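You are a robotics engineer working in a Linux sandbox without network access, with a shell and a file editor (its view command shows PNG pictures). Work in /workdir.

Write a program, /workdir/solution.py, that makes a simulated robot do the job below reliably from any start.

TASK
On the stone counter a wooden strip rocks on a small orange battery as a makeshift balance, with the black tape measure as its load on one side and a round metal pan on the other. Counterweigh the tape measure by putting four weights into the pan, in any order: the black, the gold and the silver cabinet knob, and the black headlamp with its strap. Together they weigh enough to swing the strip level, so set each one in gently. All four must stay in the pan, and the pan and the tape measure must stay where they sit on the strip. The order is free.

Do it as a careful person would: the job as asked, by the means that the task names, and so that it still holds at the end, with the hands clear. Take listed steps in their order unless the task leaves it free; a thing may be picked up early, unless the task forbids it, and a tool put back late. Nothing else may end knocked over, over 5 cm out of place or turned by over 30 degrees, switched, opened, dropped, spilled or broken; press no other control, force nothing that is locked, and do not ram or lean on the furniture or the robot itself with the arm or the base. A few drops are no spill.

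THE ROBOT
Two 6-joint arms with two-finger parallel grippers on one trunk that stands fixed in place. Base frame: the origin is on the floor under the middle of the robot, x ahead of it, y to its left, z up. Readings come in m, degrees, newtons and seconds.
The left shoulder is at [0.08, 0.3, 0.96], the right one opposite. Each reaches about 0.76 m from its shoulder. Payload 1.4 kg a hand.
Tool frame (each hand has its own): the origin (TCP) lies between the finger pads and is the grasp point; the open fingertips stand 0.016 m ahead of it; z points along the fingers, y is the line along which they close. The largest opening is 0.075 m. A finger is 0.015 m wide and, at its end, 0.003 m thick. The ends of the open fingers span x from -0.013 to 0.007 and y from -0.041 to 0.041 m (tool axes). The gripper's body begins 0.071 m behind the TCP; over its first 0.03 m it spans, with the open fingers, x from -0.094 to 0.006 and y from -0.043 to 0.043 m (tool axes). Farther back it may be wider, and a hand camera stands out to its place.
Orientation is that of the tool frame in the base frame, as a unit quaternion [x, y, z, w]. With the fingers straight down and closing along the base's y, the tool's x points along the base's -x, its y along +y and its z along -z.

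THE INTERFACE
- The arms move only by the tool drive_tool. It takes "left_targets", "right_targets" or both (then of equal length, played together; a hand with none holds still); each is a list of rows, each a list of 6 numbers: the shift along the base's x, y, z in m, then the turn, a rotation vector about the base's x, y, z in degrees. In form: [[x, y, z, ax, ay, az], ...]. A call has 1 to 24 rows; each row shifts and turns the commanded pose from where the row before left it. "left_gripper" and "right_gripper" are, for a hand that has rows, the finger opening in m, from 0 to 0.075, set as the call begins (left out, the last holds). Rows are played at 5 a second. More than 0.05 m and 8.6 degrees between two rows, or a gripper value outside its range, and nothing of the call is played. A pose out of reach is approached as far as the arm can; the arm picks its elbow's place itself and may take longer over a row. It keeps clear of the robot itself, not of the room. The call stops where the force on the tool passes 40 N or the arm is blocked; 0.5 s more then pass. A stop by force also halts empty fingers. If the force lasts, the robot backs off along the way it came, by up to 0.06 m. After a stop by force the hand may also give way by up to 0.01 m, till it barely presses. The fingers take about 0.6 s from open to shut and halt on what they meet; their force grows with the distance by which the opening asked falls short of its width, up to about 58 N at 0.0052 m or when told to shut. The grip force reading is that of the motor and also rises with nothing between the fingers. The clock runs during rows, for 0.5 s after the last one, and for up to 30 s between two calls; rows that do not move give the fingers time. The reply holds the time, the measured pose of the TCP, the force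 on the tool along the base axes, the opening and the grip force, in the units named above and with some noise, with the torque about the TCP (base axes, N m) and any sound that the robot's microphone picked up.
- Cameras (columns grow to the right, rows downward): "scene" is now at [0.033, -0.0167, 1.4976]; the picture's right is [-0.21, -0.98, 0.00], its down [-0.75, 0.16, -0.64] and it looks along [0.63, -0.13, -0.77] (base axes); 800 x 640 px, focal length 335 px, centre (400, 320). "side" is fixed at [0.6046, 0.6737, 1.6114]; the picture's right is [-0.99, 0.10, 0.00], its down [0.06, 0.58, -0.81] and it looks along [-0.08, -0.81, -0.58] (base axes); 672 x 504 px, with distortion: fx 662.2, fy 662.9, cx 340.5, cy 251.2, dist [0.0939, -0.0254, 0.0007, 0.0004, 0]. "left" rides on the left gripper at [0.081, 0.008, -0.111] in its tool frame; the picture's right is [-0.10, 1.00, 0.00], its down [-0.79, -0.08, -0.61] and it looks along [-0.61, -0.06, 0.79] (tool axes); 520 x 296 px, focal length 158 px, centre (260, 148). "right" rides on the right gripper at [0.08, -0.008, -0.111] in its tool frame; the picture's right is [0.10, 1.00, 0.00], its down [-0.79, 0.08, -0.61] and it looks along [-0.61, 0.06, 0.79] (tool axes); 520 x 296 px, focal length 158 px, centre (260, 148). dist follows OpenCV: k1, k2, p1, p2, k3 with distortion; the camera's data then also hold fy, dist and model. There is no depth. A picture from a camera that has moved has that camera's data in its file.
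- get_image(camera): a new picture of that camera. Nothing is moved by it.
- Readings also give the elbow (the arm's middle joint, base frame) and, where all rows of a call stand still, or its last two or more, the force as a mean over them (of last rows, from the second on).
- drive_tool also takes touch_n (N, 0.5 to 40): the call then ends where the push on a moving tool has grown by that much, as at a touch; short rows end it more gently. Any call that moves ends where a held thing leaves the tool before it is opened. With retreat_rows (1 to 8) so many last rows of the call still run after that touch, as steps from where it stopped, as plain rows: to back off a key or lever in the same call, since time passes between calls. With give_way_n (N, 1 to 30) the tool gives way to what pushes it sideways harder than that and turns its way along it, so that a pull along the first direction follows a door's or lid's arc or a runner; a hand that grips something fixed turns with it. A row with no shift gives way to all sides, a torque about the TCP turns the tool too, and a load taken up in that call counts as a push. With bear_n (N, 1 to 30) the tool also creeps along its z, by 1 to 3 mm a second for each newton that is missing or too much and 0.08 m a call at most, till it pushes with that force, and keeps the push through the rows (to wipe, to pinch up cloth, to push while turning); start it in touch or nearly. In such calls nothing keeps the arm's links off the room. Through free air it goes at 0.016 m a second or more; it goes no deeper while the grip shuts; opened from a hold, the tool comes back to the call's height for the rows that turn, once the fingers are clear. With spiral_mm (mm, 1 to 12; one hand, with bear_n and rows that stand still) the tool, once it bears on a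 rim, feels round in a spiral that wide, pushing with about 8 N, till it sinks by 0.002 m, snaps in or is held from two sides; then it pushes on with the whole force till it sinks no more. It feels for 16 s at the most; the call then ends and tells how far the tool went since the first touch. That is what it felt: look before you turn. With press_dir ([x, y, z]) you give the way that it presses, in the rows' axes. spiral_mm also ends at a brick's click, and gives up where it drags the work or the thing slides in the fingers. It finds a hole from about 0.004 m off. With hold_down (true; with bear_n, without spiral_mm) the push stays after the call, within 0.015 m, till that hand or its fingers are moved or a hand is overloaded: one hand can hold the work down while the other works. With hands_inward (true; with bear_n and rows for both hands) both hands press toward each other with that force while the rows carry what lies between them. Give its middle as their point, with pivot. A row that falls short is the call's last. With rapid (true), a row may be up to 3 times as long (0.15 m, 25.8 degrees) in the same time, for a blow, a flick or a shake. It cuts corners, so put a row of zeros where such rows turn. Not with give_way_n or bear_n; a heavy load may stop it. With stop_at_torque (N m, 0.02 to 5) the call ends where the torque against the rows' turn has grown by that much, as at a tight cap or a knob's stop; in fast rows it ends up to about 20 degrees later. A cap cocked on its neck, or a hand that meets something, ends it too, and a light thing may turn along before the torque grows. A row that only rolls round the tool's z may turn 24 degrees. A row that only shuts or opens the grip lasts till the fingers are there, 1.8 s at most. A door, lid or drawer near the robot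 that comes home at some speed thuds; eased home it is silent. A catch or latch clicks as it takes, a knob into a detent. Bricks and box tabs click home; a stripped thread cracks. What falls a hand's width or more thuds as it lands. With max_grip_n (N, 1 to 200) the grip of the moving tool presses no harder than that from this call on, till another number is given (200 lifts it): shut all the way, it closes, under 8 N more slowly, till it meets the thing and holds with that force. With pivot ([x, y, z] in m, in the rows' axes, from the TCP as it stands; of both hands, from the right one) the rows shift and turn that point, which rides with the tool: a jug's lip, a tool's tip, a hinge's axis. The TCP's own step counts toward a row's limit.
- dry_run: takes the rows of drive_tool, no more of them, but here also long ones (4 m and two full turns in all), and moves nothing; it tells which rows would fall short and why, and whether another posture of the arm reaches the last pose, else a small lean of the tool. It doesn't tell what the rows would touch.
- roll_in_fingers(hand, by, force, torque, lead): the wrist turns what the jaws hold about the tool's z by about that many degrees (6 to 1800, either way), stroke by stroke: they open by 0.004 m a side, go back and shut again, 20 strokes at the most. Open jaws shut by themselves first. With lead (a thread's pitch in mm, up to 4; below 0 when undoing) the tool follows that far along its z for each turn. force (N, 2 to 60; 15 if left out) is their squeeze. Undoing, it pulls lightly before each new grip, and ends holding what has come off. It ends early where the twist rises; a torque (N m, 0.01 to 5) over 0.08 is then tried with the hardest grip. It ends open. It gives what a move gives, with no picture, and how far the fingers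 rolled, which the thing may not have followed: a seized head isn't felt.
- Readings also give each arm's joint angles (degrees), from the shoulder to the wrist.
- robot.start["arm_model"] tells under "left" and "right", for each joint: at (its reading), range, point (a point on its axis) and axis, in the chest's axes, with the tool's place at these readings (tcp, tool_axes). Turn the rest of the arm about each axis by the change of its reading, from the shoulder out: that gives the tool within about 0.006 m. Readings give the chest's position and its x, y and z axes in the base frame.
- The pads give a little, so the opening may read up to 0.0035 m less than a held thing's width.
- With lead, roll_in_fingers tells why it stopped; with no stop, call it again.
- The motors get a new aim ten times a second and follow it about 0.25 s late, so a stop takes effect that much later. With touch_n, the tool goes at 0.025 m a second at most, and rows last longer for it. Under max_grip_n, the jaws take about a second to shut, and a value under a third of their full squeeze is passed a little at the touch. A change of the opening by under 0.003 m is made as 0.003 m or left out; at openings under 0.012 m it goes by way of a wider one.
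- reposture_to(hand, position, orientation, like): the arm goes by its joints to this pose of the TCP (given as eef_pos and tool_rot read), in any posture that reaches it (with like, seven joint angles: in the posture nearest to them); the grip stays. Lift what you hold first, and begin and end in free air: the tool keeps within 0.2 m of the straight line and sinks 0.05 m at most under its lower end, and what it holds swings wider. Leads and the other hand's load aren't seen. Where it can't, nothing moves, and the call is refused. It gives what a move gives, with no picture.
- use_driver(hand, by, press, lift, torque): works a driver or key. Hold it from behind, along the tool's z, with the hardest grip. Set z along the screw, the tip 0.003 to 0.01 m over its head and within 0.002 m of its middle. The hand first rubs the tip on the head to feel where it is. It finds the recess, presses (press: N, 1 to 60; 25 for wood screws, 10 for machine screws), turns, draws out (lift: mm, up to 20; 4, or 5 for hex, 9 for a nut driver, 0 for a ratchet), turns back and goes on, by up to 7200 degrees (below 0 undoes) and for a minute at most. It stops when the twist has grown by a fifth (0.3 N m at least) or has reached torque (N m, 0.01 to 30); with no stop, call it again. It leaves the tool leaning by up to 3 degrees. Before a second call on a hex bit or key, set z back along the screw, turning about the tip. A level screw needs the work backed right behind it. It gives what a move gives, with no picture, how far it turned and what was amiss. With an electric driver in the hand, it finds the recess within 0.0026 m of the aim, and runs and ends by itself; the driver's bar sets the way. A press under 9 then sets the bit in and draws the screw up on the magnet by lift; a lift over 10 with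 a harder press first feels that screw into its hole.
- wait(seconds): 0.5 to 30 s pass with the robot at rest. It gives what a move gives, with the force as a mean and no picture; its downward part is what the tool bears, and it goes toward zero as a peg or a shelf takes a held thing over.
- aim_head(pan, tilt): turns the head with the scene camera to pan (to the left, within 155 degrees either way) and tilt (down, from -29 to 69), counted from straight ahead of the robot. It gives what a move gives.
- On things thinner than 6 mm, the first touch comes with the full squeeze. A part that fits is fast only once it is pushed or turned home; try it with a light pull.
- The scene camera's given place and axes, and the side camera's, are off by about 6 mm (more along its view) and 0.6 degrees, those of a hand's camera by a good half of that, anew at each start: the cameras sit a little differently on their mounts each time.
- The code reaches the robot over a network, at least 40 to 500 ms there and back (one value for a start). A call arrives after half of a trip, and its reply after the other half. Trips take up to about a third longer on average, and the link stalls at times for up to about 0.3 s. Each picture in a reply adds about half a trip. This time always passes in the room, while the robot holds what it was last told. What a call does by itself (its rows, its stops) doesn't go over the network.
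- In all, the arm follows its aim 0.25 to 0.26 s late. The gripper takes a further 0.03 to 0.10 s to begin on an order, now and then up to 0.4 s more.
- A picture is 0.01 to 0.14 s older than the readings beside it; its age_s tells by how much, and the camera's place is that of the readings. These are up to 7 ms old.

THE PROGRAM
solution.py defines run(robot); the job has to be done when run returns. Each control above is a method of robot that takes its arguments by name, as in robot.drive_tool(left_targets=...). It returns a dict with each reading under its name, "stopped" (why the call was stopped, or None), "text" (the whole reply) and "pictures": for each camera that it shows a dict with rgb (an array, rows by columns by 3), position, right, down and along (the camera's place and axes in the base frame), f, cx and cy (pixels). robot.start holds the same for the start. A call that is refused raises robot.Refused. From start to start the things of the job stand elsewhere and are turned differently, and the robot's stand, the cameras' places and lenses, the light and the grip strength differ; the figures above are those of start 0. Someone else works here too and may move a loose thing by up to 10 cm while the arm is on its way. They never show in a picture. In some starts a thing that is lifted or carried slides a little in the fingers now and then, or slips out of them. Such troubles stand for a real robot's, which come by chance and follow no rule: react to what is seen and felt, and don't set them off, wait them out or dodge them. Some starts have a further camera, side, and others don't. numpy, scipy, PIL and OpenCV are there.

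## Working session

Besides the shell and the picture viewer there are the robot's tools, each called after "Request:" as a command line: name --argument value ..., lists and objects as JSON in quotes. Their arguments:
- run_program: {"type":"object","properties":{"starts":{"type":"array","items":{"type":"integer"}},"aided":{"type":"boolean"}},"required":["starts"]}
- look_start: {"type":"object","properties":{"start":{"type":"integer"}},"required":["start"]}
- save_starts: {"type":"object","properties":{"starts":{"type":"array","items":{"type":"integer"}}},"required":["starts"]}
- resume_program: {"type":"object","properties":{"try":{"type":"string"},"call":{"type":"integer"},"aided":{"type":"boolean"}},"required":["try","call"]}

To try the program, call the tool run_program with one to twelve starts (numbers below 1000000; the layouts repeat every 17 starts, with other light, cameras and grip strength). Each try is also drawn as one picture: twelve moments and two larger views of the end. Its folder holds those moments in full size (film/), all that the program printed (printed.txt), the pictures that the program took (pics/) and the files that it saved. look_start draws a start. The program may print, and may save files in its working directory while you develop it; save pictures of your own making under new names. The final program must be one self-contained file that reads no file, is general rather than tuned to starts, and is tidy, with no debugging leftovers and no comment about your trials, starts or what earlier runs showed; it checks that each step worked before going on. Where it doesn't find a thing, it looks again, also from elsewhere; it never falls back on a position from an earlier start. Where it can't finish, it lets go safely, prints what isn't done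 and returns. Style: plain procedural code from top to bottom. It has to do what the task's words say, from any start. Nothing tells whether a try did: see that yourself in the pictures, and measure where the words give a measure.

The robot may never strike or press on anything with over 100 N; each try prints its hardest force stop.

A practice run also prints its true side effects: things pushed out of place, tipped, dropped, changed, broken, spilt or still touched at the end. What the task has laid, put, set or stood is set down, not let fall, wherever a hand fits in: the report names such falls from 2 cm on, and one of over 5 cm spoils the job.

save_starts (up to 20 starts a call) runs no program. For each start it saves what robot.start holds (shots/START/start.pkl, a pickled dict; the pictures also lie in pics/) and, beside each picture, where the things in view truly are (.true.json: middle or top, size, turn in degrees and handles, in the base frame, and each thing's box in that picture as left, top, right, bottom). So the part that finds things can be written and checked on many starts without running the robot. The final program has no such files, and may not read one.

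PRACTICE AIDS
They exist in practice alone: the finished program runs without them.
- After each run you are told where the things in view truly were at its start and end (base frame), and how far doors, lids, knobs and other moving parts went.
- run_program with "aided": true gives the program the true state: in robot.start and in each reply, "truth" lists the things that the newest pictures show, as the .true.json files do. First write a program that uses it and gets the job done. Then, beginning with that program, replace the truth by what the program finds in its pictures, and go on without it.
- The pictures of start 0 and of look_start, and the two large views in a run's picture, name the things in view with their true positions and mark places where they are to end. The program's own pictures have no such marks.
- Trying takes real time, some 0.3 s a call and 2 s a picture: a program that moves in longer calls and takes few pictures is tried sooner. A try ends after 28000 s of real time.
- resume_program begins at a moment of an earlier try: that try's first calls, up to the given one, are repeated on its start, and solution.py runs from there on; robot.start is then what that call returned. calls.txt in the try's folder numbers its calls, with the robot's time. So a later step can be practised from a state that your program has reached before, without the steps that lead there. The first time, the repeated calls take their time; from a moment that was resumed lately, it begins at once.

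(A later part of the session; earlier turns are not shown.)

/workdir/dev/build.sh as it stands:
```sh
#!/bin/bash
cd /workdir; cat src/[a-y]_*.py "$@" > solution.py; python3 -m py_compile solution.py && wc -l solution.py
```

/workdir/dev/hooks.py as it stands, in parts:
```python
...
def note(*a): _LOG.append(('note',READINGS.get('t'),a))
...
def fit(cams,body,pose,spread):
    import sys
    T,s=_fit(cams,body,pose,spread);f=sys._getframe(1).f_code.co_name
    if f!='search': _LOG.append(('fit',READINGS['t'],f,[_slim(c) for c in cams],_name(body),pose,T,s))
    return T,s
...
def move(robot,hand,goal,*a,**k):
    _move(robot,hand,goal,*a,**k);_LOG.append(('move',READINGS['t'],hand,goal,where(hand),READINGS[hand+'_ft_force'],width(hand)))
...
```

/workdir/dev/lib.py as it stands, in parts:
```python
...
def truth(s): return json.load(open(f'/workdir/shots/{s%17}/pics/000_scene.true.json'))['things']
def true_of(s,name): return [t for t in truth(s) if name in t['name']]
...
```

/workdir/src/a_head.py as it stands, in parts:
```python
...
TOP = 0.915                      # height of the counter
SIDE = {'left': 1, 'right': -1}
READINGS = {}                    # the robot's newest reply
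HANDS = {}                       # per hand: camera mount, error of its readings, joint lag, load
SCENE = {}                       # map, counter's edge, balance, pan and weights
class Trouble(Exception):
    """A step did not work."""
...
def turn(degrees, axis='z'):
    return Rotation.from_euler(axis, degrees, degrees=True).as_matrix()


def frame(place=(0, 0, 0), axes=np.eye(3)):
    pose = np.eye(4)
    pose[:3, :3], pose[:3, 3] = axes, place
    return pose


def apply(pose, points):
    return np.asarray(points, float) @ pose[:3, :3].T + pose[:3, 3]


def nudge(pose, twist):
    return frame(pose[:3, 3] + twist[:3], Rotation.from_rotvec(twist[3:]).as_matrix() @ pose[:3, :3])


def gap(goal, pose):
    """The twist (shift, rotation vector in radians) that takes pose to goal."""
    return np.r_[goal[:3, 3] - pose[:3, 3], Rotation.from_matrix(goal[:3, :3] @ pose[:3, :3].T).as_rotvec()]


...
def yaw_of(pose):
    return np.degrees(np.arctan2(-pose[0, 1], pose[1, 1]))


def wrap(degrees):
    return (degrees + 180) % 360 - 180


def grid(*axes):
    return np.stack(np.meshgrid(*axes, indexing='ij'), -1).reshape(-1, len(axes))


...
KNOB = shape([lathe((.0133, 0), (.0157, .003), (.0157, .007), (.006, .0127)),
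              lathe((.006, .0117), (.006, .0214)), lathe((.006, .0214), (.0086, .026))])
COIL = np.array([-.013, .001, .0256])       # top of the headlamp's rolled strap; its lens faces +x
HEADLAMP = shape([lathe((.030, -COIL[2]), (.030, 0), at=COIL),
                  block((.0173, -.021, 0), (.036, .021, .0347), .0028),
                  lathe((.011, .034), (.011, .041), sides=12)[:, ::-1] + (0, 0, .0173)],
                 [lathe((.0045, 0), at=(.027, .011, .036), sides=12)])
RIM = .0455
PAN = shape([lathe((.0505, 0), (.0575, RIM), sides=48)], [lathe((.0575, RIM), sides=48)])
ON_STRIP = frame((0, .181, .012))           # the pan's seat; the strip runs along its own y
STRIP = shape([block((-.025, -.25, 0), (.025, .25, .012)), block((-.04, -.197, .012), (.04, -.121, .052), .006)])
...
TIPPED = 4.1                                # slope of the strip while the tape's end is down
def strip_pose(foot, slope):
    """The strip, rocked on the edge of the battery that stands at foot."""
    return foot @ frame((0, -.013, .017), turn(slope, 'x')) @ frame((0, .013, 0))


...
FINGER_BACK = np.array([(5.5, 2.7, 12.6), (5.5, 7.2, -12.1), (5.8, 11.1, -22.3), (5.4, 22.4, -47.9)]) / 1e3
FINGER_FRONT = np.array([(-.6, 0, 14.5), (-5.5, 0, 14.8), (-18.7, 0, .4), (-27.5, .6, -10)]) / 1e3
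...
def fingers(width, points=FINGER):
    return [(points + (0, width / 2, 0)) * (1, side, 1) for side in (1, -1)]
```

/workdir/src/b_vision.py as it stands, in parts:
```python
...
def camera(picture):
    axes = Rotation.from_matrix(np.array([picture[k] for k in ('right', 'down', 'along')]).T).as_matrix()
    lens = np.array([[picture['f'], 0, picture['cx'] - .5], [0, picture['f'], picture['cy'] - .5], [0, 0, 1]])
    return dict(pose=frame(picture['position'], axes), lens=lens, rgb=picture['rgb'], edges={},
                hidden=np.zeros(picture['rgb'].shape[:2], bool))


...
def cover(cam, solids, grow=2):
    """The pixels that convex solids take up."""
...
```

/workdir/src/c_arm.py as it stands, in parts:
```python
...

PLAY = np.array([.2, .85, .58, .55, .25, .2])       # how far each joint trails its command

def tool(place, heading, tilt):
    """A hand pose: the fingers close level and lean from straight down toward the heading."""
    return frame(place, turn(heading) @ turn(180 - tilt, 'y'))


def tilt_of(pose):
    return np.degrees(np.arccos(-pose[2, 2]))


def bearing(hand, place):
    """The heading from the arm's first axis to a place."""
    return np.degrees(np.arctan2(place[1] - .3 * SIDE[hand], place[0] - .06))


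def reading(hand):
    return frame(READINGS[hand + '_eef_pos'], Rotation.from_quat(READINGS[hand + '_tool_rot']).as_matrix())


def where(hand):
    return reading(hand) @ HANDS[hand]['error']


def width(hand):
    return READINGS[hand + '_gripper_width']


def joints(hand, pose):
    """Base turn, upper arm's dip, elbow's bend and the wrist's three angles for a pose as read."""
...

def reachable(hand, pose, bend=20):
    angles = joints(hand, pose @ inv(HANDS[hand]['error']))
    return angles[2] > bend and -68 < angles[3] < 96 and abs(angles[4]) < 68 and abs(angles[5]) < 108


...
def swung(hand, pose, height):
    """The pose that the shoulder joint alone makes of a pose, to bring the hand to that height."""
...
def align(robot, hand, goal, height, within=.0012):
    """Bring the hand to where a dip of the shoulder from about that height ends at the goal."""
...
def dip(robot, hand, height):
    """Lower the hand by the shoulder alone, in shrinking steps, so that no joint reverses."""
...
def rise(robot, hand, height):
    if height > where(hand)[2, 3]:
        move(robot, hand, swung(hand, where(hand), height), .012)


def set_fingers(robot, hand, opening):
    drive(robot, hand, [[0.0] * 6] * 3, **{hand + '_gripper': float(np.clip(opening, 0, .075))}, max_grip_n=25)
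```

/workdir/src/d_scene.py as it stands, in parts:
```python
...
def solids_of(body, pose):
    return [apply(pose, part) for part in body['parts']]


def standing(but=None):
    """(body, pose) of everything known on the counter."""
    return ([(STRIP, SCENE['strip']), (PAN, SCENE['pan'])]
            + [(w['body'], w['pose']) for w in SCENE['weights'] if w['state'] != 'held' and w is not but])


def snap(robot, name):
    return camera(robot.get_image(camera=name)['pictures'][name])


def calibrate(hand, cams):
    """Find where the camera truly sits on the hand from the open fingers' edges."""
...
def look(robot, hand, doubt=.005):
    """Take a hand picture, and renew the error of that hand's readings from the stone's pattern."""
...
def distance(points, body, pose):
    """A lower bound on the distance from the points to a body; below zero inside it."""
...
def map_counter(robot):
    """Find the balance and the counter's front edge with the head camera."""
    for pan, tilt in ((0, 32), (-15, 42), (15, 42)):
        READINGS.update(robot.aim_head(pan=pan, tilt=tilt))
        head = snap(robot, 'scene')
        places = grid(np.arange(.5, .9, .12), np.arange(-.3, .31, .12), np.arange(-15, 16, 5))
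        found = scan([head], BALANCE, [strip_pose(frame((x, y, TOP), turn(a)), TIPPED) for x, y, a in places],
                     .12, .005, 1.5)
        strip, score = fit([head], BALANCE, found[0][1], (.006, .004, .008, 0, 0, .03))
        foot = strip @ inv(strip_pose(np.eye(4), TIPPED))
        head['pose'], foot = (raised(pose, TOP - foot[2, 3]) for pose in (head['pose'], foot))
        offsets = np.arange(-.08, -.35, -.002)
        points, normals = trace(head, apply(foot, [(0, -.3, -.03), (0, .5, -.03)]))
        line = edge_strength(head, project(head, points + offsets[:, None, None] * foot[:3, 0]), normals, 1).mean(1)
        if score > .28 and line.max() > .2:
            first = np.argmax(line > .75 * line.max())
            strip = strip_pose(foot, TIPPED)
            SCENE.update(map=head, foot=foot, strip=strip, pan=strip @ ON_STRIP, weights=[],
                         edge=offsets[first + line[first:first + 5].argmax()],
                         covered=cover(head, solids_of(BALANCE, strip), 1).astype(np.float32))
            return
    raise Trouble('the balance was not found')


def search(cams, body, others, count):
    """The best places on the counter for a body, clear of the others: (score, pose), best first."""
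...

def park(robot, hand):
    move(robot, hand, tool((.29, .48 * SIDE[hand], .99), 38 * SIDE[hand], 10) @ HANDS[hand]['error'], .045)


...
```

View /workdir/start0/pics/000_side.png

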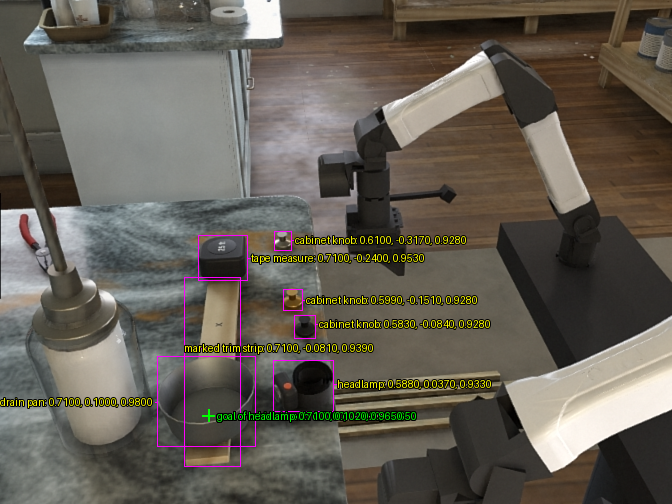

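```bash
cd /workdir; sed -i 's/^PLAY = np.array(\[.2, .85, .58, .55, .25, .2\])      /PLAY = np.array([.12, .75, .38, .35, .14, .15]) /' src/c_arm.py; grep -n "^PLAY" src/c_arm.py
cat > src/e_plan.py <<'E'
# ---------------------------------------------------------------- planning

def dense(line):
    return np.vstack([np.linspace(a, b, int(norm(b - a) / .006) + 2) for a, b in zip(line, line[1:])])


def hand_points(opening):
    """Points on the fingers, the palm and the camera with its stalk, in the tool frame."""
    edges = np.vstack([dense(FINGER_BACK), dense(FINGER_BACK * (1, 0, 1)), dense(FINGER_FRONT)])
    across = np.linspace(-1, 1, 7)
    return np.vstack(fingers(opening, edges) + [grid([.008], .045 * across, -.12 + .049 * across),
                                                grid(-.043 + .051 * across, .045 * across, [-.071]),
                                                grid(.06 + .038 * across, .02 * across[::2], (-.104, -.13))])


def room(points, things):
    """How far the points keep from the counter and from the things."""
    x, _, z = apply(inv(SCENE['foot']), points).T
    return min([np.maximum(z, SCENE['edge'] - x).min()] + [distance(points, *thing) for thing in things])


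def grips(hand, weight, tilt, for_pan):
    """The ways to take a weight at that tilt, each with a cost.

    A knob is taken by its upper flange.  For the pan the headlamp is taken by its case from behind,
    so that the fingers clear the rim; to turn it on the counter it is taken by its rolled strap.
    """
    pose, yaw = weight['pose'], yaw_of(weight['pose'])
    ahead = bearing(hand, pose[:3, 3])
    if weight['body'] is KNOB:
        headings, opening, closed = ahead + np.arange(-50, 51, 10), .04, .017
        places = [pose[:3, 3] + turn(heading) @ (-.0045, 0, .027) for heading in headings]
    elif for_pan:
        headings, opening, closed = [yaw], .066, .045
        places = [apply(pose, (.019, 0, .03))]
    else:
        headings, opening, closed = yaw + grid(np.arange(-30, 31, 10), (0, 180)).sum(1), .075, .058
        places = [apply(pose, COIL * (1, 1, .85))] * len(headings)
    found = []
    for place, heading in zip(places, headings):
        goal = tool(place, heading, tilt)
        if reachable(hand, goal, 26):
            spare = room(apply(goal, hand_points(opening)), standing(weight))
            if spare > .005:
                found.append(dict(hand=hand, weight=weight, grip=inv(pose) @ goal, opening=opening, closed=closed,
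                                  cost=3000 * max(0, .013 - spare) + .15 * abs(wrap(heading - ahead)) + .3 * tilt))
    return found


def pan_tilt(weight):
    """The least tilt at which the left hand reaches into the pan with this weight."""
    heading = bearing('left', SCENE['pan'][:3, 3])
    place = SCENE['pan'][:3, 3] + turn(heading) @ ((.019, 0, .038) if weight['body'] is HEADLAMP else (0, 0, .06))
    return next((tilt for tilt in range(44, 68) if reachable('left', tool(place, heading, tilt), 76 - .8 * tilt)), 68)


def plan_direct(weight):
    """A grip with which the left hand can take the weight straight to the pan."""
    least = pan_tilt(weight)
    found = [grip for tilt in range(least, max(least + 4, 61), 3) for grip in grips('left', weight, tilt, True)]
    return min(found, key=lambda grip: grip['cost'], default=None)


def awkward(body, pose):
    """How far a weight's pose is from one that suits the left hand."""
    cost = 500 * max(0, norm(pose[:2, 3] - (.06, .3)) - .58)
    if body is HEADLAMP:
        cost += max(0, abs(wrap(yaw_of(pose) - bearing('left', pose[:3, 3]) / 2)) - 12)
    return cost


def plan_relay(weight):
    """A grip, and a free spot on the counter where the weight will be easier to take."""
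    body, others, options = weight['body'], standing(weight), []
    spots = [spot for spot in apply(SCENE['foot'], grid([SCENE['edge'] + .058], np.arange(-.2, .37, .04), [0]))
             if all(norm(spot[:2] - pose[:2, 3]) > .095 for other, pose in others if other is not STRIP)]
    for hand in SIDE:
        for tilt in range(25, 61, 5):
            picks = grips(hand, weight, tilt, False)
            for spot in spots if picks else []:
                for offset in range(-80, 81, 10):
                    goal = tool(spot + (0, 0, .025), bearing(hand, spot) + offset, tilt)
                    if reachable(hand, goal, 30):
                        for pick in picks:
                            pose = goal @ inv(pick['grip'])
                            pose[2, 3] = weight['pose'][2, 3]
                            cost = awkward(body, pose) + .15 * abs(offset) + 30 * norm(gap(pose, weight['pose'])[:2])
                            options.append(dict(pick, spot=pose, cost=pick['cost'] + cost))
    for option in sorted(options, key=lambda option: option['cost']):
        if (room(apply(option['spot'] @ option['grip'], hand_points(option['opening'])), others) > .008
                and min(distance(apply(option['spot'], body['points']), *thing) for thing in others) > .018):
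            return option
    return None


def plan():
    """The next move: the headlamp goes into the pan first, then the knobs from left to right."""
    waiting = sorted((w for w in SCENE['weights'] if w['state'] == 'counter'),
                     key=lambda w: (w['body'] is not HEADLAMP, -w['pose'][1, 3]))
    first = waiting[0]
    step = plan_direct(first) or plan_relay(first)
    for weight in sorted(waiting[1:], key=lambda w: norm(gap(w['pose'], first['pose'])[:2])):
        step = step or plan_relay(weight)
    if not step:
        raise Trouble(f"there is no room to take the {first['name']}")
    return step


E
cat > dev/t19.py <<'E'
exec(open('/workdir/dev/lib.py').read())
def setup(s,rng=None):
    b=true_of(s,'battery')[0]['centre'];foot=frame((b[0],b[1],TOP));strip=strip_pose(foot,TIPPED)
    SCENE.update(foot=foot,strip=strip,pan=strip@ON_STRIP,edge=-.16,weights=[])
    for h in SIDE: HANDS[h]=dict(error=np.eye(4),load=None)
    for t in truth(s):
        if 'knob' in t['name']: SCENE['weights'].append(dict(name='knob',body=KNOB,state='counter',pose=frame(t['centre'][:2]+[TOP])))
        if 'headlamp' in t['name']: SCENE['weights'].append(dict(name='headlamp',body=HEADLAMP,state='counter',pose=frame(t['centre'][:2]+[TOP],turn(t['yaw']-90))))
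if __name__=='__main__':
  for s in map(int,sys.argv[1:]) if sys.argv[1:] else range(17):
    setup(s);out=[];t0=time.time()
    for k in range(12):
        if all(w['state']=='pan' for w in SCENE['weights']): break
        try: p=plan()
        except Trouble as e: out.append(str(e));break
        w=p['weight'];G=w['pose']@p['grip'];r=room(apply(G,hand_points(p['opening'])),standing(w))
        txt=f"{p['hand'][0].upper()}{w['name'][0]} h{yaw_of(G):.0f} t{tilt_of(G):.0f} r{r*1e3:.0f}"
        if 'spot' in p:
            w['pose']=p['spot'];txt+=f">y{w['pose'][1,3]:.2f} h{yaw_of(w['pose']@p['grip']):.0f}"+(f" yaw{yaw_of(w['pose']):.0f}" if w['body'] is HEADLAMP else '')
        else: w['state']='pan';w['pose']=SCENE['pan']
        out.append(txt)
    print(s,f'{time.time()-t0:.0f}s',' | '.join(out))
E
python3 dev/t19.py
```

```text
3:PLAY = np.array([.12, .75, .38, .35, .14, .15])  # how far each joint trails its command
0 1s Lh h22 t67 r20 | Lk h-36 t65 r17 | Lk h-40 t65 r17 | Rk h-2 t60 r16>y0.08 h35 | Lk h-22 t65 r17
1 2s Lh h30 t50 r9>y0.18 h-85 yaw65 | Lh h35 t30 r8>y0.09 h-33 yaw-3 | Lh h-3 t55 r13 | Lk h-32 t53 r15 | Lk h-43 t56 r15 | Rk h8 t40 r14>y0.01 h32 | Lk h-30 t53 r15
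2 0s Lh h-87 t53 r8 | Lk h-29 t52 r15 | Lk h-34 t52 r15 | Lk h-30 t58 r16
3 1s Rh h91 t45 r9>y0.05 h-2 yaw-2 | Lh h-2 t47 r17 | Lk h-42 t46 r14 | Lk h-40 t49 r13 | Lk h-47 t52 r15
4 3s Lh h-30 t25 r8>y0.32 h84 yaw-66 | Lh h-66 t47 r17 | Lk h-36 t46 r14 | Lk h-44 t49 r15 | Rk h10 t25 r13>y-0.03 h31 | Lk h-36 t46 r14
5 2s Lh h-20 t35 r8>y0.32 h73 yaw-77 | Lh h-57 t25 r8>y0.33 h13 yaw-7 | Lh h-7 t55 r18 | Lk h-36 t53 r15 | Lk h-42 t53 r15 | Rk h4 t40 r14>y0.01 h32 | Lk h-30 t53 r15
6 1s Lh h-55 t40 r9>y0.08 h7 yaw-23 | Lh h-23 t55 r15 | Lk h-38 t53 r15 | Lk h-36 t53 r15 | Rk h3 t40 r14>y0.01 h32 | Lk h-30 t53 r15
7 1s Lh h-30 t35 r8>y0.32 h73 yaw-77 | Lh h-57 t25 r8>y0.33 h13 yaw-7 | Lh h-7 t55 r18 | Lk h-32 t53 r15 | Lk h-43 t53 r15 | Lk h-44 t59 r16
8 1s Lh h-8 t55 r12 | Lk h-33 t53 r15 | Lk h-44 t56 r15 | Rk h-1 t40 r14>y0.01 h32 | Lk h-30 t53 r15
9 3s Rh h45 t50 r9>y0.03 h74 yaw-76 | Lh h-56 t35 r8>y0.04 h2 yaw-18 | Lh h-18 t57 r14 | Lk h-39 t56 r15 | Rk h13 t40 r14>y0.00 h31 | Lk h-31 t56 r15 | Rk h-6 t40 r14>y0.00 h31 | Lk h-31 t56 r15
10 1s Lh h-73 t53 r14 | Lk h-32 t52 r15 | Lk h-39 t52 r15 | Rk h11 t40 r14>y0.02 h33 | Lk h-29 t52 r15
11 3s Rh h23 t50 r9>y0.03 h74 yaw-76 | Lh h-56 t35 r8>y0.04 h2 yaw-18 | Lh h-18 t57 r14 | Lk h-37 t56 r14 | Rk h14 t40 r14>y0.00 h31 | Lk h-31 t56 r15 | Rk h-6 t40 r14>y0.00 h31 | Lk h-31 t56 r15
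12 2s Lh h-23 t50 r9>y0.27 h58 yaw-92 | Lh h-62 t50 r9>y0.28 h18 yaw-12 | Lh h-12 t67 r20 | Lk h-27 t68 r17 | Rk h11 t60 r16>y0.08 h35 | Lk h-22 t65 r17 | Rk h-1 t60 r16>y0.08 h35 | Lk h-22 t65 r17
13 2s Rh h-22 t50 r9>y0.03 h74 yaw-86 | Lh h-56 t35 r8>y0.03 h2 yaw-28 | Lh h-28 t57 r17 | Lk h-26 t56 r15 | Lk h-47 t56 r15 | Rk h2 t40 r14>y0.00 h31 | Lk h-31 t56 r15
14 1s Lh h-84 t47 r11 | Lk h-37 t46 r14 | Lk h-39 t46 r13 | Rk h4 t40 r12>y-0.03 h31 | Lk h-36 t46 r14
15 2s Lh h-34 t40 r9>y0.32 h73 yaw-77 | Lh h-57 t25 r8>y0.33 h13 yaw-7 | Lh h-7 t55 r18 | Lk h-36 t53 r15 | Lk h-43 t53 r15 | Rk h10 t40 r13>y0.01 h32 | Lk h-30 t53 r15
16 1s Rh h54 t50 r9>y-0.01 h49 yaw-101 | Rh h49 t60 r11>y0.07 h45 yaw-105 | Rh h45 t60 r11>y0.07 h45 yaw-105 | Rh h45 t60 r11>y0.07 h45 yaw-105 | Rh h45 t60 r11>y0.07 h45 yaw-105 | Rh h45 t60 r11>y0.07 h45 yaw-105 | Rh h45 t60 r11>y0.07 h45 yaw-105 | Rh h45 t60 r11>y0.07 h45 yaw-105 | Rh h45 t60 r11>y0.07 h45 yaw-105 | Rh h45 t60 r11>y0.07 h45 yaw-105 | Rh h45 t60 r11>y0.07 h45 yaw-105 | Rh h45 t60 r11>y0.07 h45 yaw-105
```

```bash
cd /workdir; python3 - <<'E'
import re
p='src/c_arm.py';s=open(p).read()
s=s.replace('''def reachable(hand, pose, bend=20):
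    angles = joints(hand, pose @ inv(HANDS[hand]['error']))
    return angles[2] > bend and -68 < angles[3] < 96 and abs(angles[4]) < 68 and abs(angles[5]) < 108
''','''def ease(hand, pose):
    """How far the elbow is from full stretch at a pose; zero where the wrist cannot make the pose."""
    _, _, bend, pitch, yaw, roll = joints(hand, pose @ inv(HANDS[hand]['error']))
    return bend * (-66 < pitch < 94 and abs(yaw) < 66 and abs(roll) < 105)
''')
open(p,'w').write(s)
E
cat > src/e_plan.py <<'E'
# ---------------------------------------------------------------- planning

# Place of the TCP on the weight, opening of the fingers, and their width when shut on it.
BY_FLANGE = ((-.0045, 0, .027), .04, .017)
BY_CASE = ((.019, 0, .03), .066, .045)          # from behind, so that the fingers clear the pan's rim
BY_STRAP = (COIL * (1, 1, .9), .075, .058)      # from either end, to turn the headlamp on the counter


def dense(line):
    return np.vstack([np.linspace(a, b, int(norm(b - a) / .006) + 2) for a, b in zip(line, line[1:])])


FINGER_EDGES = np.vstack([dense(FINGER_BACK), dense(FINGER_BACK * (1, 0, 1)), dense(FINGER_FRONT)])
ACROSS = np.linspace(-1, 1, 7)
PALM_AND_CAMERA = np.vstack([grid([.01], .045 * ACROSS, .049 * ACROSS - .12),
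                             grid(.051 * ACROSS - .043, .045 * ACROSS, [-.07]),
                             grid(.04 * ACROSS + .062, .022 * ACROSS[::2], (-.1, -.134))])


def hand_points(opening):
    return np.vstack(fingers(opening, FINGER_EDGES) + [PALM_AND_CAMERA])


def room(points, things):
    """How far the points keep from the things, and from the counter, whose height is known better."""
    x, _, z = apply(inv(SCENE['foot']), points).T
    return min([np.maximum(z + .004, SCENE['edge'] - x).min()] + [distance(points, *thing) for thing in things])


def effort(hand, place, heading, tilt, points, things):
    """The cost of a hand pose; it grows with tilt, with stretch and with nearness to things."""
    offset = abs(wrap(heading - bearing(hand, place)))
    if offset > 85:
        return np.inf
    pose = tool(place, heading, tilt)
    bend = ease(hand, pose)
    spare = room(apply(pose, points), things) if bend > 22 else 0
    if spare < .004:
        return np.inf
    return 4000 * max(0, .013 - spare) + .003 * offset ** 2 + .3 * tilt + max(0, 42 - bend)


def pan_tilt(weight):
    """The least tilt at which the left hand reaches into the pan with this weight."""
    heading = bearing('left', SCENE['pan'][:3, 3])
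    place = SCENE['pan'][:3, 3] + turn(heading) @ ((.019, 0, .038) if weight['body'] is HEADLAMP else (0, 0, .06))
    return next((tilt for tilt in range(44, 68) if ease('left', tool(place, heading, tilt)) > 76 - .8 * tilt), 68)


def plan_for(weight, must_move=False):
    """The first step of the cheapest way into the pan, which may lead over spots on the counter.

    Only the left hand reaches the pan.  A state of the weight is a spot and one of 36 turns.
    """
    lamp, others = weight['body'] is HEADLAMP, standing(weight)
    last, relay = (BY_CASE, BY_STRAP) if lamp else (BY_FLANGE, BY_FLANGE)
    centre = frame(COIL * (1, 1, 0) * lamp)
    here, yaws = (weight['pose'] @ centre)[:3, 3], yaw_of(weight['pose']) + np.arange(0, 360, 10)
    spots = [here] + list(apply(SCENE['foot'], grid([SCENE['edge'] + .055], np.arange(-.2, .37, .04), [0])))
    poses = [[frame(spot, turn(yaw)) @ inv(centre) for yaw in yaws] for spot in spots]
    bulk = np.vstack([weight['body']['points'] + (0, 0, height) for height in (0, .02)])
    spare = np.array([[min(distance(apply(pose, bulk), *thing) for thing in others) for pose in row] for row in poses])
    lying = np.where(spare > .014, 600 * (.04 - spare).clip(0) + 40 * norm(spots - here, axis=1)[:, None], np.inf)

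    def costs(hand, tilt, grip):
        points = hand_points(grip[1])
        return [[effort(hand, apply(pose, grip[0]), yaw, tilt, points, others) for pose, yaw in zip(row, yaws)]
                for row in poses]

    def step(hand, tilt, grip, index, spot=None):
        goal = tool(apply(poses[0][index], grip[0]), yaws[index], tilt)
        return dict(hand=hand, weight=weight, grip=inv(weight['pose']) @ goal, opening=grip[1], shut=grip[2], spot=spot)

    tilts = pan_tilt(weight) + np.array([0, 3, 6] if lamp else [0, 3, 6, 9])
    direct = np.array([costs('left', tilt, last) if tilt <= 69 else lying + np.inf for tilt in tilts])
    direct[:, 0, 1 if lamp and not must_move else 0 if must_move else 36:] = np.inf
    return None
E
echo
```

```text
(no output)
```

```bash
cd /workdir; python3 - <<'E'
p='src/e_plan.py';s=open(p).read()
s=s[:s.index('def plan_for')]+'''def plan_for(weight, away_from=None):
    """The first step of the cheapest way into the pan, or else out of another weight's way.

    Only the left hand reaches the pan, so the way may lead over spots on the counter.  A state of
    the weight is a spot and one of 36 yaws; a step takes it with some hand, tilt and twist of grip.
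    """
    lamp, others = weight['body'] is HEADLAMP, standing(weight)
    centre = frame(COIL * (lamp, lamp, 0))
    yaws = yaw_of(weight['pose']) + np.arange(0, 360, 10)
    spots = np.vstack([(weight['pose'] @ centre)[:3, 3],
                       apply(SCENE['foot'], grid([SCENE['edge'] + .055], np.arange(-.2, .37, .04), [0]))])
    poses = [[frame(spot, turn(yaw)) @ inv(centre) for yaw in yaws] for spot in spots]
    bulk = np.vstack([weight['body']['points'] + (0, 0, height) for height in (0, .02)])
    spare = np.array([[min(distance(apply(pose, bulk), *thing) for thing in others) for pose in row] for row in poses])
    lying = np.where(spare > .014, 600 * (.04 - spare).clip(0) + 40 * norm(spots - spots[0], axis=1)[:, None], np.inf)

    def steps(hands, tilts, grip, twists):
        points, found, costs = hand_points(grip['opening']), [], []
        for hand in hands:
            for tilt in tilts:
                table = [[effort(hand, apply(pose, grip['at']), yaw, tilt, points, others)
                          for pose, yaw in zip(row, yaws)] for row in poses]
                for k in twists if lamp else range(36):
                    goal = tool(apply(poses[0][k], grip['at']), yaws[k], tilt)
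                    found.append(dict(grip, hand=hand, weight=weight, grip=inv(weight['pose']) @ goal, spot=None))
                    costs.append(np.roll(table, -k, 1))
        return found, np.array(costs)

    least = pan_tilt(weight)
    last, last_cost = steps(['left'], range(least, min(least + 10, 70), 3), BY_CASE if lamp else BY_FLANGE, [0])
    relay, relay_cost = steps(SIDE, range(25, 66, 5), BY_STRAP if lamp else BY_FLANGE, np.r_[-3:4, 15:22])
    if away_from is None:
        to_go = last_cost.min(0)
    else:
        to_go = 800 * (.2 - norm(spots - away_from['pose'][:3, 3], axis=1, keepdims=True)).clip(0) + np.zeros(36)
        to_go[0] = np.inf
    direct = to_go[0, 0]
    for _ in range(4):
        put = relay_cost + lying + to_go
        total = 30 + relay_cost + put.min((1, 2), keepdims=True)
        to_go = np.minimum(to_go, total.min(0))
    if to_go[0, 0] == np.inf:
        return None
    if to_go[0, 0] == direct:
        return last[last_cost[:, 0, 0].argmin()]
    best = total[:, 0, 0].argmin()
    spot, yaw = divmod(put[best].argmin(), 36)
    return dict(relay[best], spot=poses[spot][yaw])


def plan():
    """The next step: the headlamp goes into the pan first, then the knobs from left to right."""
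    first, *rest = sorted((w for w in SCENE['weights'] if w['state'] == 'counter'),
                          key=lambda w: (w['body'] is not HEADLAMP, -w['pose'][1, 3]))
    step = plan_for(first)
    for weight in sorted(rest, key=lambda w: norm(gap(w['pose'], first['pose'])[:2])):
        step = step or plan_for(weight, None if first['body'] is KNOB else first)
    if not step:
        raise Trouble(f"there is no room to take the {first['name']}")
    return step


'''
s=s.replace('''# Place of the TCP on the weight, opening of the fingers, and their width when shut on it.
BY_FLANGE = ((-.0045, 0, .027), .04, .017)
BY_CASE = ((.019, 0, .03), .066, .045)          # from behind, so that the fingers clear the pan's rim
BY_STRAP = (COIL * (1, 1, .9), .075, .058)      # from either end, to turn the headlamp on the counter
''','''# Grips: the TCP's place on the weight, and the fingers' width when open and when shut on it.
BY_FLANGE = dict(at=(-.0045, 0, .027), opening=.04, shut=.017)
BY_CASE = dict(at=(.019, 0, .03), opening=.066, shut=.045)      # from behind: the fingers clear the pan's rim
BY_STRAP = dict(at=COIL * (1, 1, .9), opening=.075, shut=.058)  # from either end, to turn the headlamp
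''')
open(p,'w').write(s)
p='dev/t19.py';s=open(p).read()
s=s.replace("if 'spot' in p:","if p['spot'] is not None:").replace("r{r*1e3:.0f}\"","r{r*1e3:.0f} b{ease(p['hand'],G):.0f}\"")
open(p,'w').write(s)
E
(python3 dev/t19.py 0 1 2 3 4 5 6 7 8 > /tmp/a.txt &  python3 dev/t19.py 9 10 11 12 13 14 15 16 >/tmp/b.txt; wait; cat /tmp/a.txt /tmp/b.txt)
```

```text
0 11s Lh h22 t67 r24 b53 | Lk h-40 t65 r21 b62 | Lk h-40 t68 r21 b40 | Rk h-0 t40 r18 b59>y-0.12 h20 | Lk h-40 t65 r21 b43
1 18s Lh h-30 t50 r15 b70>y0.24 h70 yaw-80 | Lh h-80 t55 r8 b39 | Lk h-30 t53 r19 b69 | Lk h-40 t62 r20 b45 | Rk h10 t25 r17 b61>y-0.15 h20 | Lk h-40 t59 r20 b41
2 12s Lh h-87 t53 r8 b34 | Lk h-30 t52 r19 b78 | Lk h-30 t52 r19 b62 | Lk h-30 t61 r18 b37
3 14s Rh h71 t40 r14 b44>y0.01 h-9 yaw11 | Lh h11 t47 r21 b49 | Lk h-40 t46 r18 b65 | Lk h-30 t55 r14 b47 | Lk h-50 t55 r16 b37
4 20s Lh h-30 t30 r13 b51>y0.24 h70 yaw-80 | Lh h-80 t47 r21 b59 | Lk h-40 t46 r18 b58 | Lk h-40 t52 r19 b42 | Rk h10 t25 r13 b55>y-0.11 h20 | Lk h-40 t46 r18 b47
5 16s Lh h-20 t50 r15 b79>y0.24 h70 yaw-80 | Lh h-80 t55 r8 b39 | Lk h-40 t53 r15 b42 | Lk h-40 t56 r19 b46 | Rk h-0 t25 r17 b45>y-0.15 h20 | Lk h-40 t59 r20 b41
6 16s Lh h-55 t45 r9 b43>y0.04 h-5 yaw-35 | Lh h-35 t55 r19 b68 | Lk h-40 t53 r19 b67 | Lk h-30 t56 r19 b46 | Rk h-0 t25 r17 b47>y-0.15 h20 | Lk h-40 t59 r20 b41
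7 14s Lh h-30 t50 r12 b70>y0.24 h70 yaw-80 | Lh h-80 t55 r8 b39 | Lk h-30 t53 r19 b69 | Lk h-40 t53 r19 b54 | Lk h-40 t62 r20 b37
8 13s Lh h-8 t55 r12 b62 | Lk h-30 t53 r19 b59 | Lk h-40 t62 r20 b44 | Rk h-0 t25 r17 b47>y-0.15 h20 | Lk h-40 t59 r20 b41
9 18s Lh h-75 t50 r4 b26>y-0.01 h-5 yaw-35 | Lh h-35 t57 r15 b63 | Lk h-40 t56 r19 b42 | Lk h-30 t65 r20 b29 | Rk h-10 t25 r17 b51>y-0.16 h20 | Lk h-40 t62 r20 b44
10 12s Lh h-73 t53 r13 b64 | Lk h-30 t52 r19 b81 | Lk h-40 t52 r19 b56 | Rk h10 t30 r17 b41>y-0.10 h20 | Lk h-40 t52 r19 b44
11 16s Rh h23 t45 r14 b47>y0.03 h53 yaw-97 | Lh h-67 t40 r14 b43>y0.03 h-7 yaw-37 | Lh h-37 t57 r21 b72 | Lk h-30 t59 r17 b44 | Lk h-30 t65 r17 b28 | Rk h-10 t30 r17 b48>y-0.12 h20 | Lk h-40 t56 r19 b46
12 17s Lh h-23 t65 r17 b62>y0.15 h47 yaw-103 | Lh h-73 t50 r13 b25>y0.24 h17 yaw-13 | Lh h-13 t67 r22 b86 | Lk h-20 t68 r21 b24 | Rk h10 t40 r18 b43>y-0.12 h20 | Lk h-40 t65 r21 b43 | Rk h-0 t40 r18 b63>y-0.12 h20 | Lk h-40 t65 r21 b43
13 20s Lh h-32 t40 r14 b43>y0.23 h58 yaw-92 | Lh h-62 t30 r13 b41>y0.24 h18 yaw-12 | Lh h-12 t57 r23 b89 | Lk h-20 t59 r18 b42 | Lk h-50 t62 r20 b43 | Rk h-0 t30 r14 b46>y-0.12 h20 | Lk h-40 t56 r19 b46
14 15s Lh h-84 t47 r11 b58 | Lk h-40 t46 r18 b68 | Lk h-30 t52 r14 b43 | Rk h-0 t40 r13 b75>y-0.11 h20 | Lk h-40 t46 r18 b47
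15 18s Lh h-34 t50 r15 b59>y0.24 h66 yaw-84 | Lh h-84 t55 r8 b29 | Lk h-40 t53 r19 b48 | Lk h-40 t56 r19 b47 | Rk h-0 t35 r15 b52>y-0.11 h20 | Lk h-40 t53 r19 b43
16 19s Rh h54 t50 r13 b40>y-0.01 h64 yaw-86 | Lh h-56 t50 r13 b34>y0.24 h14 yaw-16 | Lh h-16 t67 r20 b86 | Rk h10 t45 r18 b43>y-0.12 h20 | Lk h-40 t65 r21 b43 | Rk h10 t40 r18 b67>y-0.12 h20 | Lk h-40 t65 r21 b43 | Rk h-0 t40 r18 b52>y-0.12 h20 | Lk h-40 t65 r21 b43
```

```bash
cd /workdir; python3 - <<'E'
p='src/e_plan.py';s=open(p).read()
s=s.replace("return 4000 * max(0, .013 - spare) + .003 * offset ** 2 + .3 * tilt + max(0, 42 - bend)",
"return (1.2e6 * max(0, .015 - spare) ** 2 + .003 * offset ** 2 + max(.3 * tilt, tilt - 38)\n            + max(0, 44 - bend) ** 2 / 8)")
open(p,'w').write(s)
p='src/d_scene.py';s=open(p).read()
s=s[:s.index('def park(')]
open(p,'w').write(s)
E
cat > src/f_act.py <<'E'
# ---------------------------------------------------------------- getting about

def carried(hand):
    """Points on the hand and on its load, in the tool frame."""
    state, points = HANDS[hand], hand_points(width(hand))
    return np.vstack([points, apply(state['hold'], state['load']['body']['points'])]) if state['load'] else points


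def travel(robot, hand, goal):
    """Go to the goal on the lowest way that keeps clear of everything known."""
    now, points, things = where(hand), carried(hand), standing()
    needed = min([.017] + [room(apply(pose, points), things) - .003 for pose in (now, goal)])
    ways = [[now, goal]] + [[now, swung(hand, now, level), swung(hand, goal, level), goal]
                            for level in max(now[2, 3], goal[2, 3]) + np.arange(0, .16, .015)]
    for way in ways:
        if all(room(apply(nudge(a, gap(b, a) * part), points), things) > needed
               for a, b in zip(way, way[1:]) for part in np.linspace(0, 1, int(norm(gap(b, a)[:3]) / .012) + 2)):
            for a, b in zip(way, way[1:]):
                if norm(gap(b, a)) > .001:
                    move(robot, hand, b, .022 if HANDS[hand]['load'] else .04)
            return
    raise Trouble(f'the {hand} hand finds no clear way')


def clear_above(hand, pose, points, spare=.018):
    """The pose, lifted till the points keep clear of everything known."""
    while room(apply(pose, points), standing()) < spare:
        pose = swung(hand, pose, pose[2, 3] + .004)
    return pose


def park(robot, hand):
    goal = tool((.29, .48 * SIDE[hand], .99), 38 * SIDE[hand], 10) @ HANDS[hand]['error']
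    if norm(gap(goal, where(hand))[:3]) > .05:
        if SCENE:
            travel(robot, hand, goal)
        else:
            move(robot, hand, goal, .045)


# ---------------------------------------------------------------- measuring

def see_pan(cam):
    """Renew the pan's pose and the strip's slope from a picture; what lies in the pan moves along."""
    seat, found = inv(SCENE['strip']) @ SCENE['pan'], []
    for slope in (TIPPED, 0, -TIPPED):
        strip = strip_pose(SCENE['foot'], slope)
        pan, score = fit([cam], PAN, strip @ seat, (.004, .003, .002, 0, 0, 0))
        found.append((score - 8 * norm(gap(pan, strip @ seat)[:3]), slope, strip, pan))
    score, slope, strip, pan = max(found, key=lambda f: f[0])
    if score > .15:
        for weight in SCENE['weights']:
            if weight['state'] == 'pan':
                weight['pose'] = pan @ inv(SCENE['pan']) @ weight['pose']
        SCENE.update(slope=slope, strip=strip, pan=pan)
    return score > .15


def see_weight(cam, weight):
    """Renew the pose of a weight on the counter from a close picture."""
    pose, score = fit([cam], weight['body'], weight['pose'], (.005, .005, 0, 0, 0, .1 * (weight['body'] is HEADLAMP)))
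    if score < .24 or cam['agree'] < 25:
        raise Trouble(f"the {weight['name']} is not seen where it was")
    weight['pose'] = pose


def see_hold(cam, hand):
    """Renew the pose of the load in the fingers."""
    state = HANDS[hand]
    level = tool((0, 0, 0), 0, tilt_of(inv(state['hold'])))
    pose, score = fit([dict(cam, pose=level @ state['mount'], hidden=cam['fingers'])], state['load']['body'],
                      level @ state['hold'], (.002, .001, .003, .03, .08, .03))
    if score > .2:
        state['hold'] = inv(level) @ pose


# ---------------------------------------------------------------- handling

def take(robot, step):
    """Pick the step's weight up from the counter."""
    hand, weight, state = step['hand'], step['weight'], HANDS[step['hand']]
    low = (weight['pose'] @ step['grip'])[2, 3]
    set_fingers(robot, hand, step['opening'])
    travel(robot, hand, swung(hand, weight['pose'] @ step['grip'], low + .055))
    see_weight(look(robot, hand, .01), weight)
    for _ in range(3):
        move(robot, hand, swung(hand, weight['pose'] @ step['grip'], low + .032), .012)
        see_weight(look(robot, hand), weight)
        goal = weight['pose'] @ step['grip']
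        if room(apply(goal, carried(hand)), standing(weight)) < .002:
            raise Trouble(f"there is no room round the {weight['name']}")
        align(robot, hand, goal, low + .03)
        dip(robot, hand, low)
        see_weight(look(robot, hand), weight)
        ahead, aside, up = turn(-yaw_of(goal)) @ gap(weight['pose'] @ step['grip'], where(hand))[:3]
        note('miss', np.round([ahead * 1e3, aside * 1e3, up * 1e3], 1))
        if abs(ahead) < .0045 and abs(aside) < .006 and abs(up) < .006:
            break
        rise(robot, hand, low + .032)
    else:
        raise Trouble(f"the hand does not settle round the {weight['name']}")
    set_fingers(robot, hand, 0)
    note('width', round(width(hand), 4))
    if abs(width(hand) - step['shut']) > .006:
        set_fingers(robot, hand, step['opening'])
        raise Trouble(f"the grip missed the {weight['name']}")
    state.update(load=weight, hold=inv(where(hand)) @ frame(turn(yaw_of(goal)) @ (0, -aside, 0)) @ weight['pose'])
    weight['state'] = 'held'
    rise(robot, hand, low + .02)
    see_hold(look(robot, hand), hand)


def holding(hand, step, spot, height):
    """The hand pose that holds the load that high over a spot, as nearly upright as the arm can."""
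    hold, planned = HANDS[hand]['hold'], spot @ step['grip']
    for part in (1, .5, 0):
        pose = nudge(planned, part * gap(spot @ inv(hold), planned))
        if ease(hand, pose) > min(26, ease(hand, planned) - 3):
            break
    points = apply(inv(spot) @ pose @ hold, step['weight']['body']['points'])
    shift = (inv(spot) @ pose @ hold)[:3, 3] * (1, 1, 0) + (0, 0, points[:, 2].min() - height)
    return frame(-spot[:3, :3] @ shift) @ pose


def let_go(robot, hand, lying):
    state = HANDS[hand]
    state['load'].update(state=lying, pose=where(hand) @ state['hold'])
    state['load'] = None
    set_fingers(robot, hand, width(hand) + (.009 if lying == 'pan' else .02))


def upright(pose, base):
    """The pose, set flat on the plane of the base."""
    local = inv(base) @ pose
    return base @ frame(local[:3, 3] * (1, 1, 0), turn(yaw_of(local)))


def put_on_counter(robot, step):
    hand, weight = step['hand'], step['weight']
    goal = holding(hand, step, step['spot'], .001)
    travel(robot, hand, swung(hand, goal, goal[2, 3] + .022))
    see_hold(look(robot, hand, .01), hand)
    goal = holding(hand, step, step['spot'], .001)
    align(robot, hand, goal, goal[2, 3] + .018, .003)
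    dip(robot, hand, goal[2, 3])
    let_go(robot, hand, 'counter')
    weight['pose'] = upright(weight['pose'], SCENE['foot'])
    rise(robot, hand, goal[2, 3] + .04)
    see_weight(look(robot, hand), weight)


def seat_for(step):
    """The headlamp's seat is the pan's floor; the knobs stand on its strap, the far two first."""
    pan, inside = SCENE['pan'], [w for w in SCENE['weights'] if w['state'] == 'pan']
    heading = bearing('left', pan[:3, 3]) - yaw_of(pan) - yaw_of(step['grip'])
    if step['weight']['body'] is HEADLAMP:
        return pan @ frame((0, 0, FLOOR), turn(heading))
    lamp = next(inv(pan) @ w['pose'] for w in inside if w['body'] is HEADLAMP)
    knobs = [(inv(pan) @ w['pose'])[:3, 3] for w in inside if w['body'] is KNOB]
    near = np.arange(-.004, .0041, .001)
    shifts = grid(near, near, [0])
    seats = COIL + ((.0105, .021, 0), (.0105, -.021, 0), (-.019, 0, 0))[len(knobs)] + shifts
    places = apply(lamp, seats)
    spare = np.min([.029 - norm(seats - COIL, axis=1), .0016 - seats[:, 0], .036 - norm(places[:, :2], axis=1)]
                   + [norm((places - knob)[:, :2], axis=1) - .0314 for knob in knobs], 0)
    return pan @ frame(places[np.argmax(spare - .5 * norm(shifts, axis=1))], turn(heading))


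def put_in_pan(robot, step):
    hand, weight = 'left', step['weight']
    seat, from_left = seat_for(step), (inv(SCENE['foot']) @ where(hand))[1, 3] > ON_STRIP[1, 3]
    gate = frame(apply(SCENE['foot'], (-.097, ON_STRIP[1, 3] + (.085 if from_left else -.085), 0)), turn(yaw_of(seat)))
    travel(robot, hand, clear_above(hand, holding(hand, step, gate, .016), carried(hand)))
    for _ in range(2):
        cam = look(robot, hand, .008)
        see_hold(cam, hand)
        found = see_pan(cam)
        goal = holding(hand, step, seat_for(step), .003)
        hover = clear_above(hand, goal, carried(hand), .014)
        if norm(gap(hover, where(hand))[:2]) > .03:
            travel(robot, hand, hover)
    if not found:
        raise Trouble('the pan is not seen')
    align(robot, hand, goal, hover[2, 3] - .002)
    dip(robot, hand, goal[2, 3])
    note('release', inv(seat_for(step)) @ where(hand) @ HANDS[hand]['hold'])
    seat = seat_for(step)
    let_go(robot, hand, 'pan')
    weight['pose'] = upright(weight['pose'], seat)
    rise(robot, hand, hover[2, 3] + .01)
    cam = look(robot, hand)
    see_pan(cam)


# ---------------------------------------------------------------- the job

def survey(robot):
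    """Map the counter, calibrate both hands and find the four weights."""
    for hand in SIDE:
        start = camera(robot.start['pictures'][hand])
        HANDS[hand] = dict(mount=inv(reading(hand)) @ start['pose'], error=np.eye(4), lag=np.zeros(6), load=None)
        move(robot, hand, tool(reading(hand)[:3, 3] * (1, 1, 0) + (-.03, 0, .97), 0, 0))
        park(robot, hand)
    map_counter(robot)
    cams = [SCENE['map']]
    for hand, along, heading in (('right', -.15, 10), ('left', .17, -22)):
        move(robot, hand, tool(apply(SCENE['foot'], (-.2, along, .15)), heading, 35), .045)
        calibrate(hand, [camera(robot.start['pictures'][hand]), snap(robot, hand)])
        cams.append(look(robot, hand, .012))
        if hand == 'right':
            park(robot, hand)
    for name, body, count in (('headlamp', HEADLAMP, 1), ('knob', KNOB, 3)):
        for score, pose in search(cams, body, standing(), count):
            SCENE['weights'].append(dict(name=name, body=body, pose=pose, state='counter'))
    SCENE['covered'] = cover(SCENE['map'], [s for thing in standing() for s in solids_of(*thing)], 1).astype(np.float32)


def run(robot):
    READINGS.update(robot.start)
    survey(robot)
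    try:
        while any(w['state'] == 'counter' for w in SCENE['weights']):
            step = plan()
            note('step', step['hand'], step['weight']['name'], 'pan' if step['spot'] is None else 'relay')
            park(robot, 'left' if step['hand'] == 'right' else 'right')
            take(robot, step)
            if step['spot'] is None:
                put_in_pan(robot, step)
            else:
                put_on_counter(robot, step)
        park(robot, 'left')
        see_pan(snap(robot, 'scene'))
        print('slope', SCENE['slope'])
    except Trouble as trouble:
        print(READINGS['t'], trouble)
E
sed -i "s/^RIM = .0455/FLOOR, RIM = .005, .0455/" src/a_head.py
sed -i "s/SCENE.update(map=head, foot=foot, strip=strip, /SCENE.update(map=head, foot=foot, slope=TIPPED, strip=strip, /" src/d_scene.py
dev/build.sh dev/hooks.py; (python3 dev/t19.py 1 2 5 9 > /tmp/a.txt &  python3 dev/t19.py 11 12 15 16 >/tmp/b.txt; wait; cat /tmp/a.txt /tmp/b.txt)
```

```text
908 solution.py
1 17s Lh h-30 t40 r14 b52>y0.20 h50 yaw-100 | Lh h-70 t40 r14 b47>y0.28 h10 yaw-20 | Lh h-20 t55 r22 b86 | Lk h-30 t53 r19 b69 | Lk h-40 t62 r20 b45 | Rk h10 t30 r17 b70>y-0.11 h20 | Lk h-40 t53 r19 b43
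2 15s Lh h-57 t35 r14 b50>y0.13 h-7 yaw-37 | Lh h-37 t53 r20 b76 | Lk h-30 t52 r19 b78 | Lk h-30 t52 r19 b62 | Lk h-30 t61 r18 b37
5 17s Lh h-20 t40 r14 b63>y0.20 h50 yaw-100 | Lh h-70 t40 r14 b47>y0.28 h10 yaw-20 | Lh h-20 t55 r22 b86 | Lk h-30 t53 r19 b42 | Lk h-40 t56 r19 b46 | Rk h-0 t30 r17 b56>y-0.11 h20 | Lk h-40 t53 r19 b43
9 16s Rh h45 t45 r14 b44>y0.03 h55 yaw-95 | Lh h-65 t45 r14 b50>y0.03 h-5 yaw-35 | Lh h-35 t57 r15 b70 | Lk h-40 t56 r19 b42 | Lk h-30 t65 r20 b29 | Rk h-10 t30 r17 b61>y-0.12 h20 | Lk h-40 t56 r19 b46
11 17s Rh h23 t45 r14 b47>y0.03 h53 yaw-97 | Lh h-67 t40 r14 b43>y0.03 h-7 yaw-37 | Lh h-37 t57 r21 b72 | Lk h-30 t59 r17 b44 | Lk h-30 t65 r17 b28 | Rk h-10 t30 r17 b48>y-0.12 h20 | Lk h-40 t56 r19 b46
12 16s Lh h-23 t50 r15 b31>y0.27 h57 yaw-93 | Lh h-63 t50 r13 b33>y0.28 h17 yaw-13 | Lh h-13 t67 r22 b87 | Lk h-30 t68 r11 b31 | Rk h10 t40 r18 b43>y-0.12 h20 | Lk h-40 t65 r21 b43 | Rk h-0 t40 r18 b63>y-0.12 h20 | Lk h-40 t65 r21 b43
15 18s Lh h-34 t45 r14 b49>y0.20 h46 yaw-104 | Lh h-74 t40 r14 b42>y0.29 h16 yaw-14 | Lh h-14 t55 r22 b87 | Lk h-40 t53 r19 b48 | Lk h-40 t53 r19 b40 | Rk h-0 t35 r15 b52>y-0.11 h20 | Lk h-40 t53 r19 b43
16 14s Rh h54 t50 r13 b40>y-0.01 h64 yaw-86 | Lh h-56 t50 r13 b34>y0.24 h14 yaw-16 | Lh h-16 t67 r20 b86 | Rk h10 t45 r18 b43>y-0.12 h20 | Lk h-40 t65 r21 b43 | Rk h10 t40 r18 b67>y-0.12 h20 | Lk h-40 t65 r21 b43 | Rk h-0 t40 r18 b52>y-0.12 h20 | Lk h-40 t65 r21 b43
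```

Request:
run_program --starts '[25,20]' --aided true

```text
start 25: the program ran to its end; ended at 137 s after 81 calls; force stops 0; side effects: none; picture: runs/011_start25/film.png
truly, at the start (base frame, m): cabinet knob middle [0.57, -0.031, 0.928], turned 83.0 degrees; drain pan middle [0.66, 0.15, 0.98], turned -90.0 degrees; cabinet knob middle [0.549, -0.165, 0.928], turned 17.0 degrees; cabinet knob middle [0.567, -0.305, 0.928], turned -41.0 degrees; headlamp middle [0.575, 0.04, 0.933], turned 82.0 degrees; tape measure middle [0.66, -0.19, 0.953], turned -90.0 degrees; nine volt battery middle [0.66, -0.03, 0.923], turned 0.0 degrees; marked trim strip middle [0.66, -0.031, 0.939], turned -90.0 degrees; lamp bracket middle [0.801, 0.326, 0.935], turned -70.0 degrees
truly, at the end (base frame, m): cabinet knob middle [0.662, 0.17, 1.002], turned 97.0 degrees; drain pan middle [0.66, 0.15, 0.98], turned -90.0 degrees; cabinet knob middle [0.549, -0.165, 0.928], turned 17.0 degrees; cabinet knob middle [0.567, -0.305, 0.928], turned -41.0 degrees; headlamp middle [0.657, 0.151, 0.98], turned 76.0 degrees; tape measure middle [0.66, -0.19, 0.953], turned -90.0 degrees; marked trim strip middle [0.66, -0.031, 0.939], turned -90.0 degrees; nine volt battery middle [0.66, -0.03, 0.923], turned 0.0 degrees
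136.3 the knob is not seen where it was

start 20: the program ran to its end; ended at 78 s after 43 calls; force stops 0; side effects: headlamp is still touched; picture: runs/011_start20/film.png
truly, at the start (base frame, m): cabinet knob middle [0.48, -0.076, 0.928], turned -66.0 degrees; drain pan middle [0.61, 0.15, 0.98], turned -90.0 degrees; cabinet knob middle [0.551, -0.11, 0.928], turned 71.0 degrees; cabinet knob middle [0.506, -0.186, 0.928], turned 134.0 degrees; headlamp middle [0.513, 0.033, 0.933], turned -179.0 degrees; tape measure middle [0.61, -0.19, 0.953], turned -90.0 degrees; cap nut middle [0.672, 0.387, 0.919], turned -90.0 degrees; cap nut middle [0.681, 0.364, 0.919], turned -90.0 degrees; nine volt battery middle [0.61, -0.03, 0.923], turned 0.0 degrees; marked trim strip middle [0.61, -0.031, 0.939], turned -90.0 degrees; lamp bracket middle [0.751, 0.326, 0.935], turned -70.0 degrees
truly, at the end (base frame, m): cabinet knob middle [0.48, -0.076, 0.928], turned -66.0 degrees; drain pan middle [0.61, 0.15, 0.98], turned -90.0 degrees; cabinet knob middle [0.551, -0.11, 0.928], turned 71.0 degrees; cabinet knob middle [0.506, -0.186, 0.928], turned 134.0 degrees; headlamp middle [0.522, 0.015, 0.933], turned 96.0 degrees; tape measure middle [0.61, -0.19, 0.953], turned -90.0 degrees; marked trim strip middle [0.61, -0.031, 0.939], turned -90.0 degrees; nine volt battery middle [0.61, -0.03, 0.923], turned 0.0 degrees; cap nut middle [0.681, 0.364, 0.919], turned -90.0 degrees; lamp bracket middle [0.751, 0.326, 0.935], turned -70.0 degrees; cap nut middle [0.672, 0.387, 0.919], turned -90.0 degrees; pendant lamp middle [0.75, 0.106, 1.662], turned -90.0 degrees
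solution.py:401: RuntimeWarning: invalid value encountered in arcsin
  angle = np.arctan2(up, out) - np.arcsin((height - .96) / np.hypot(out, up))
77.6 the right hand does not come down
```

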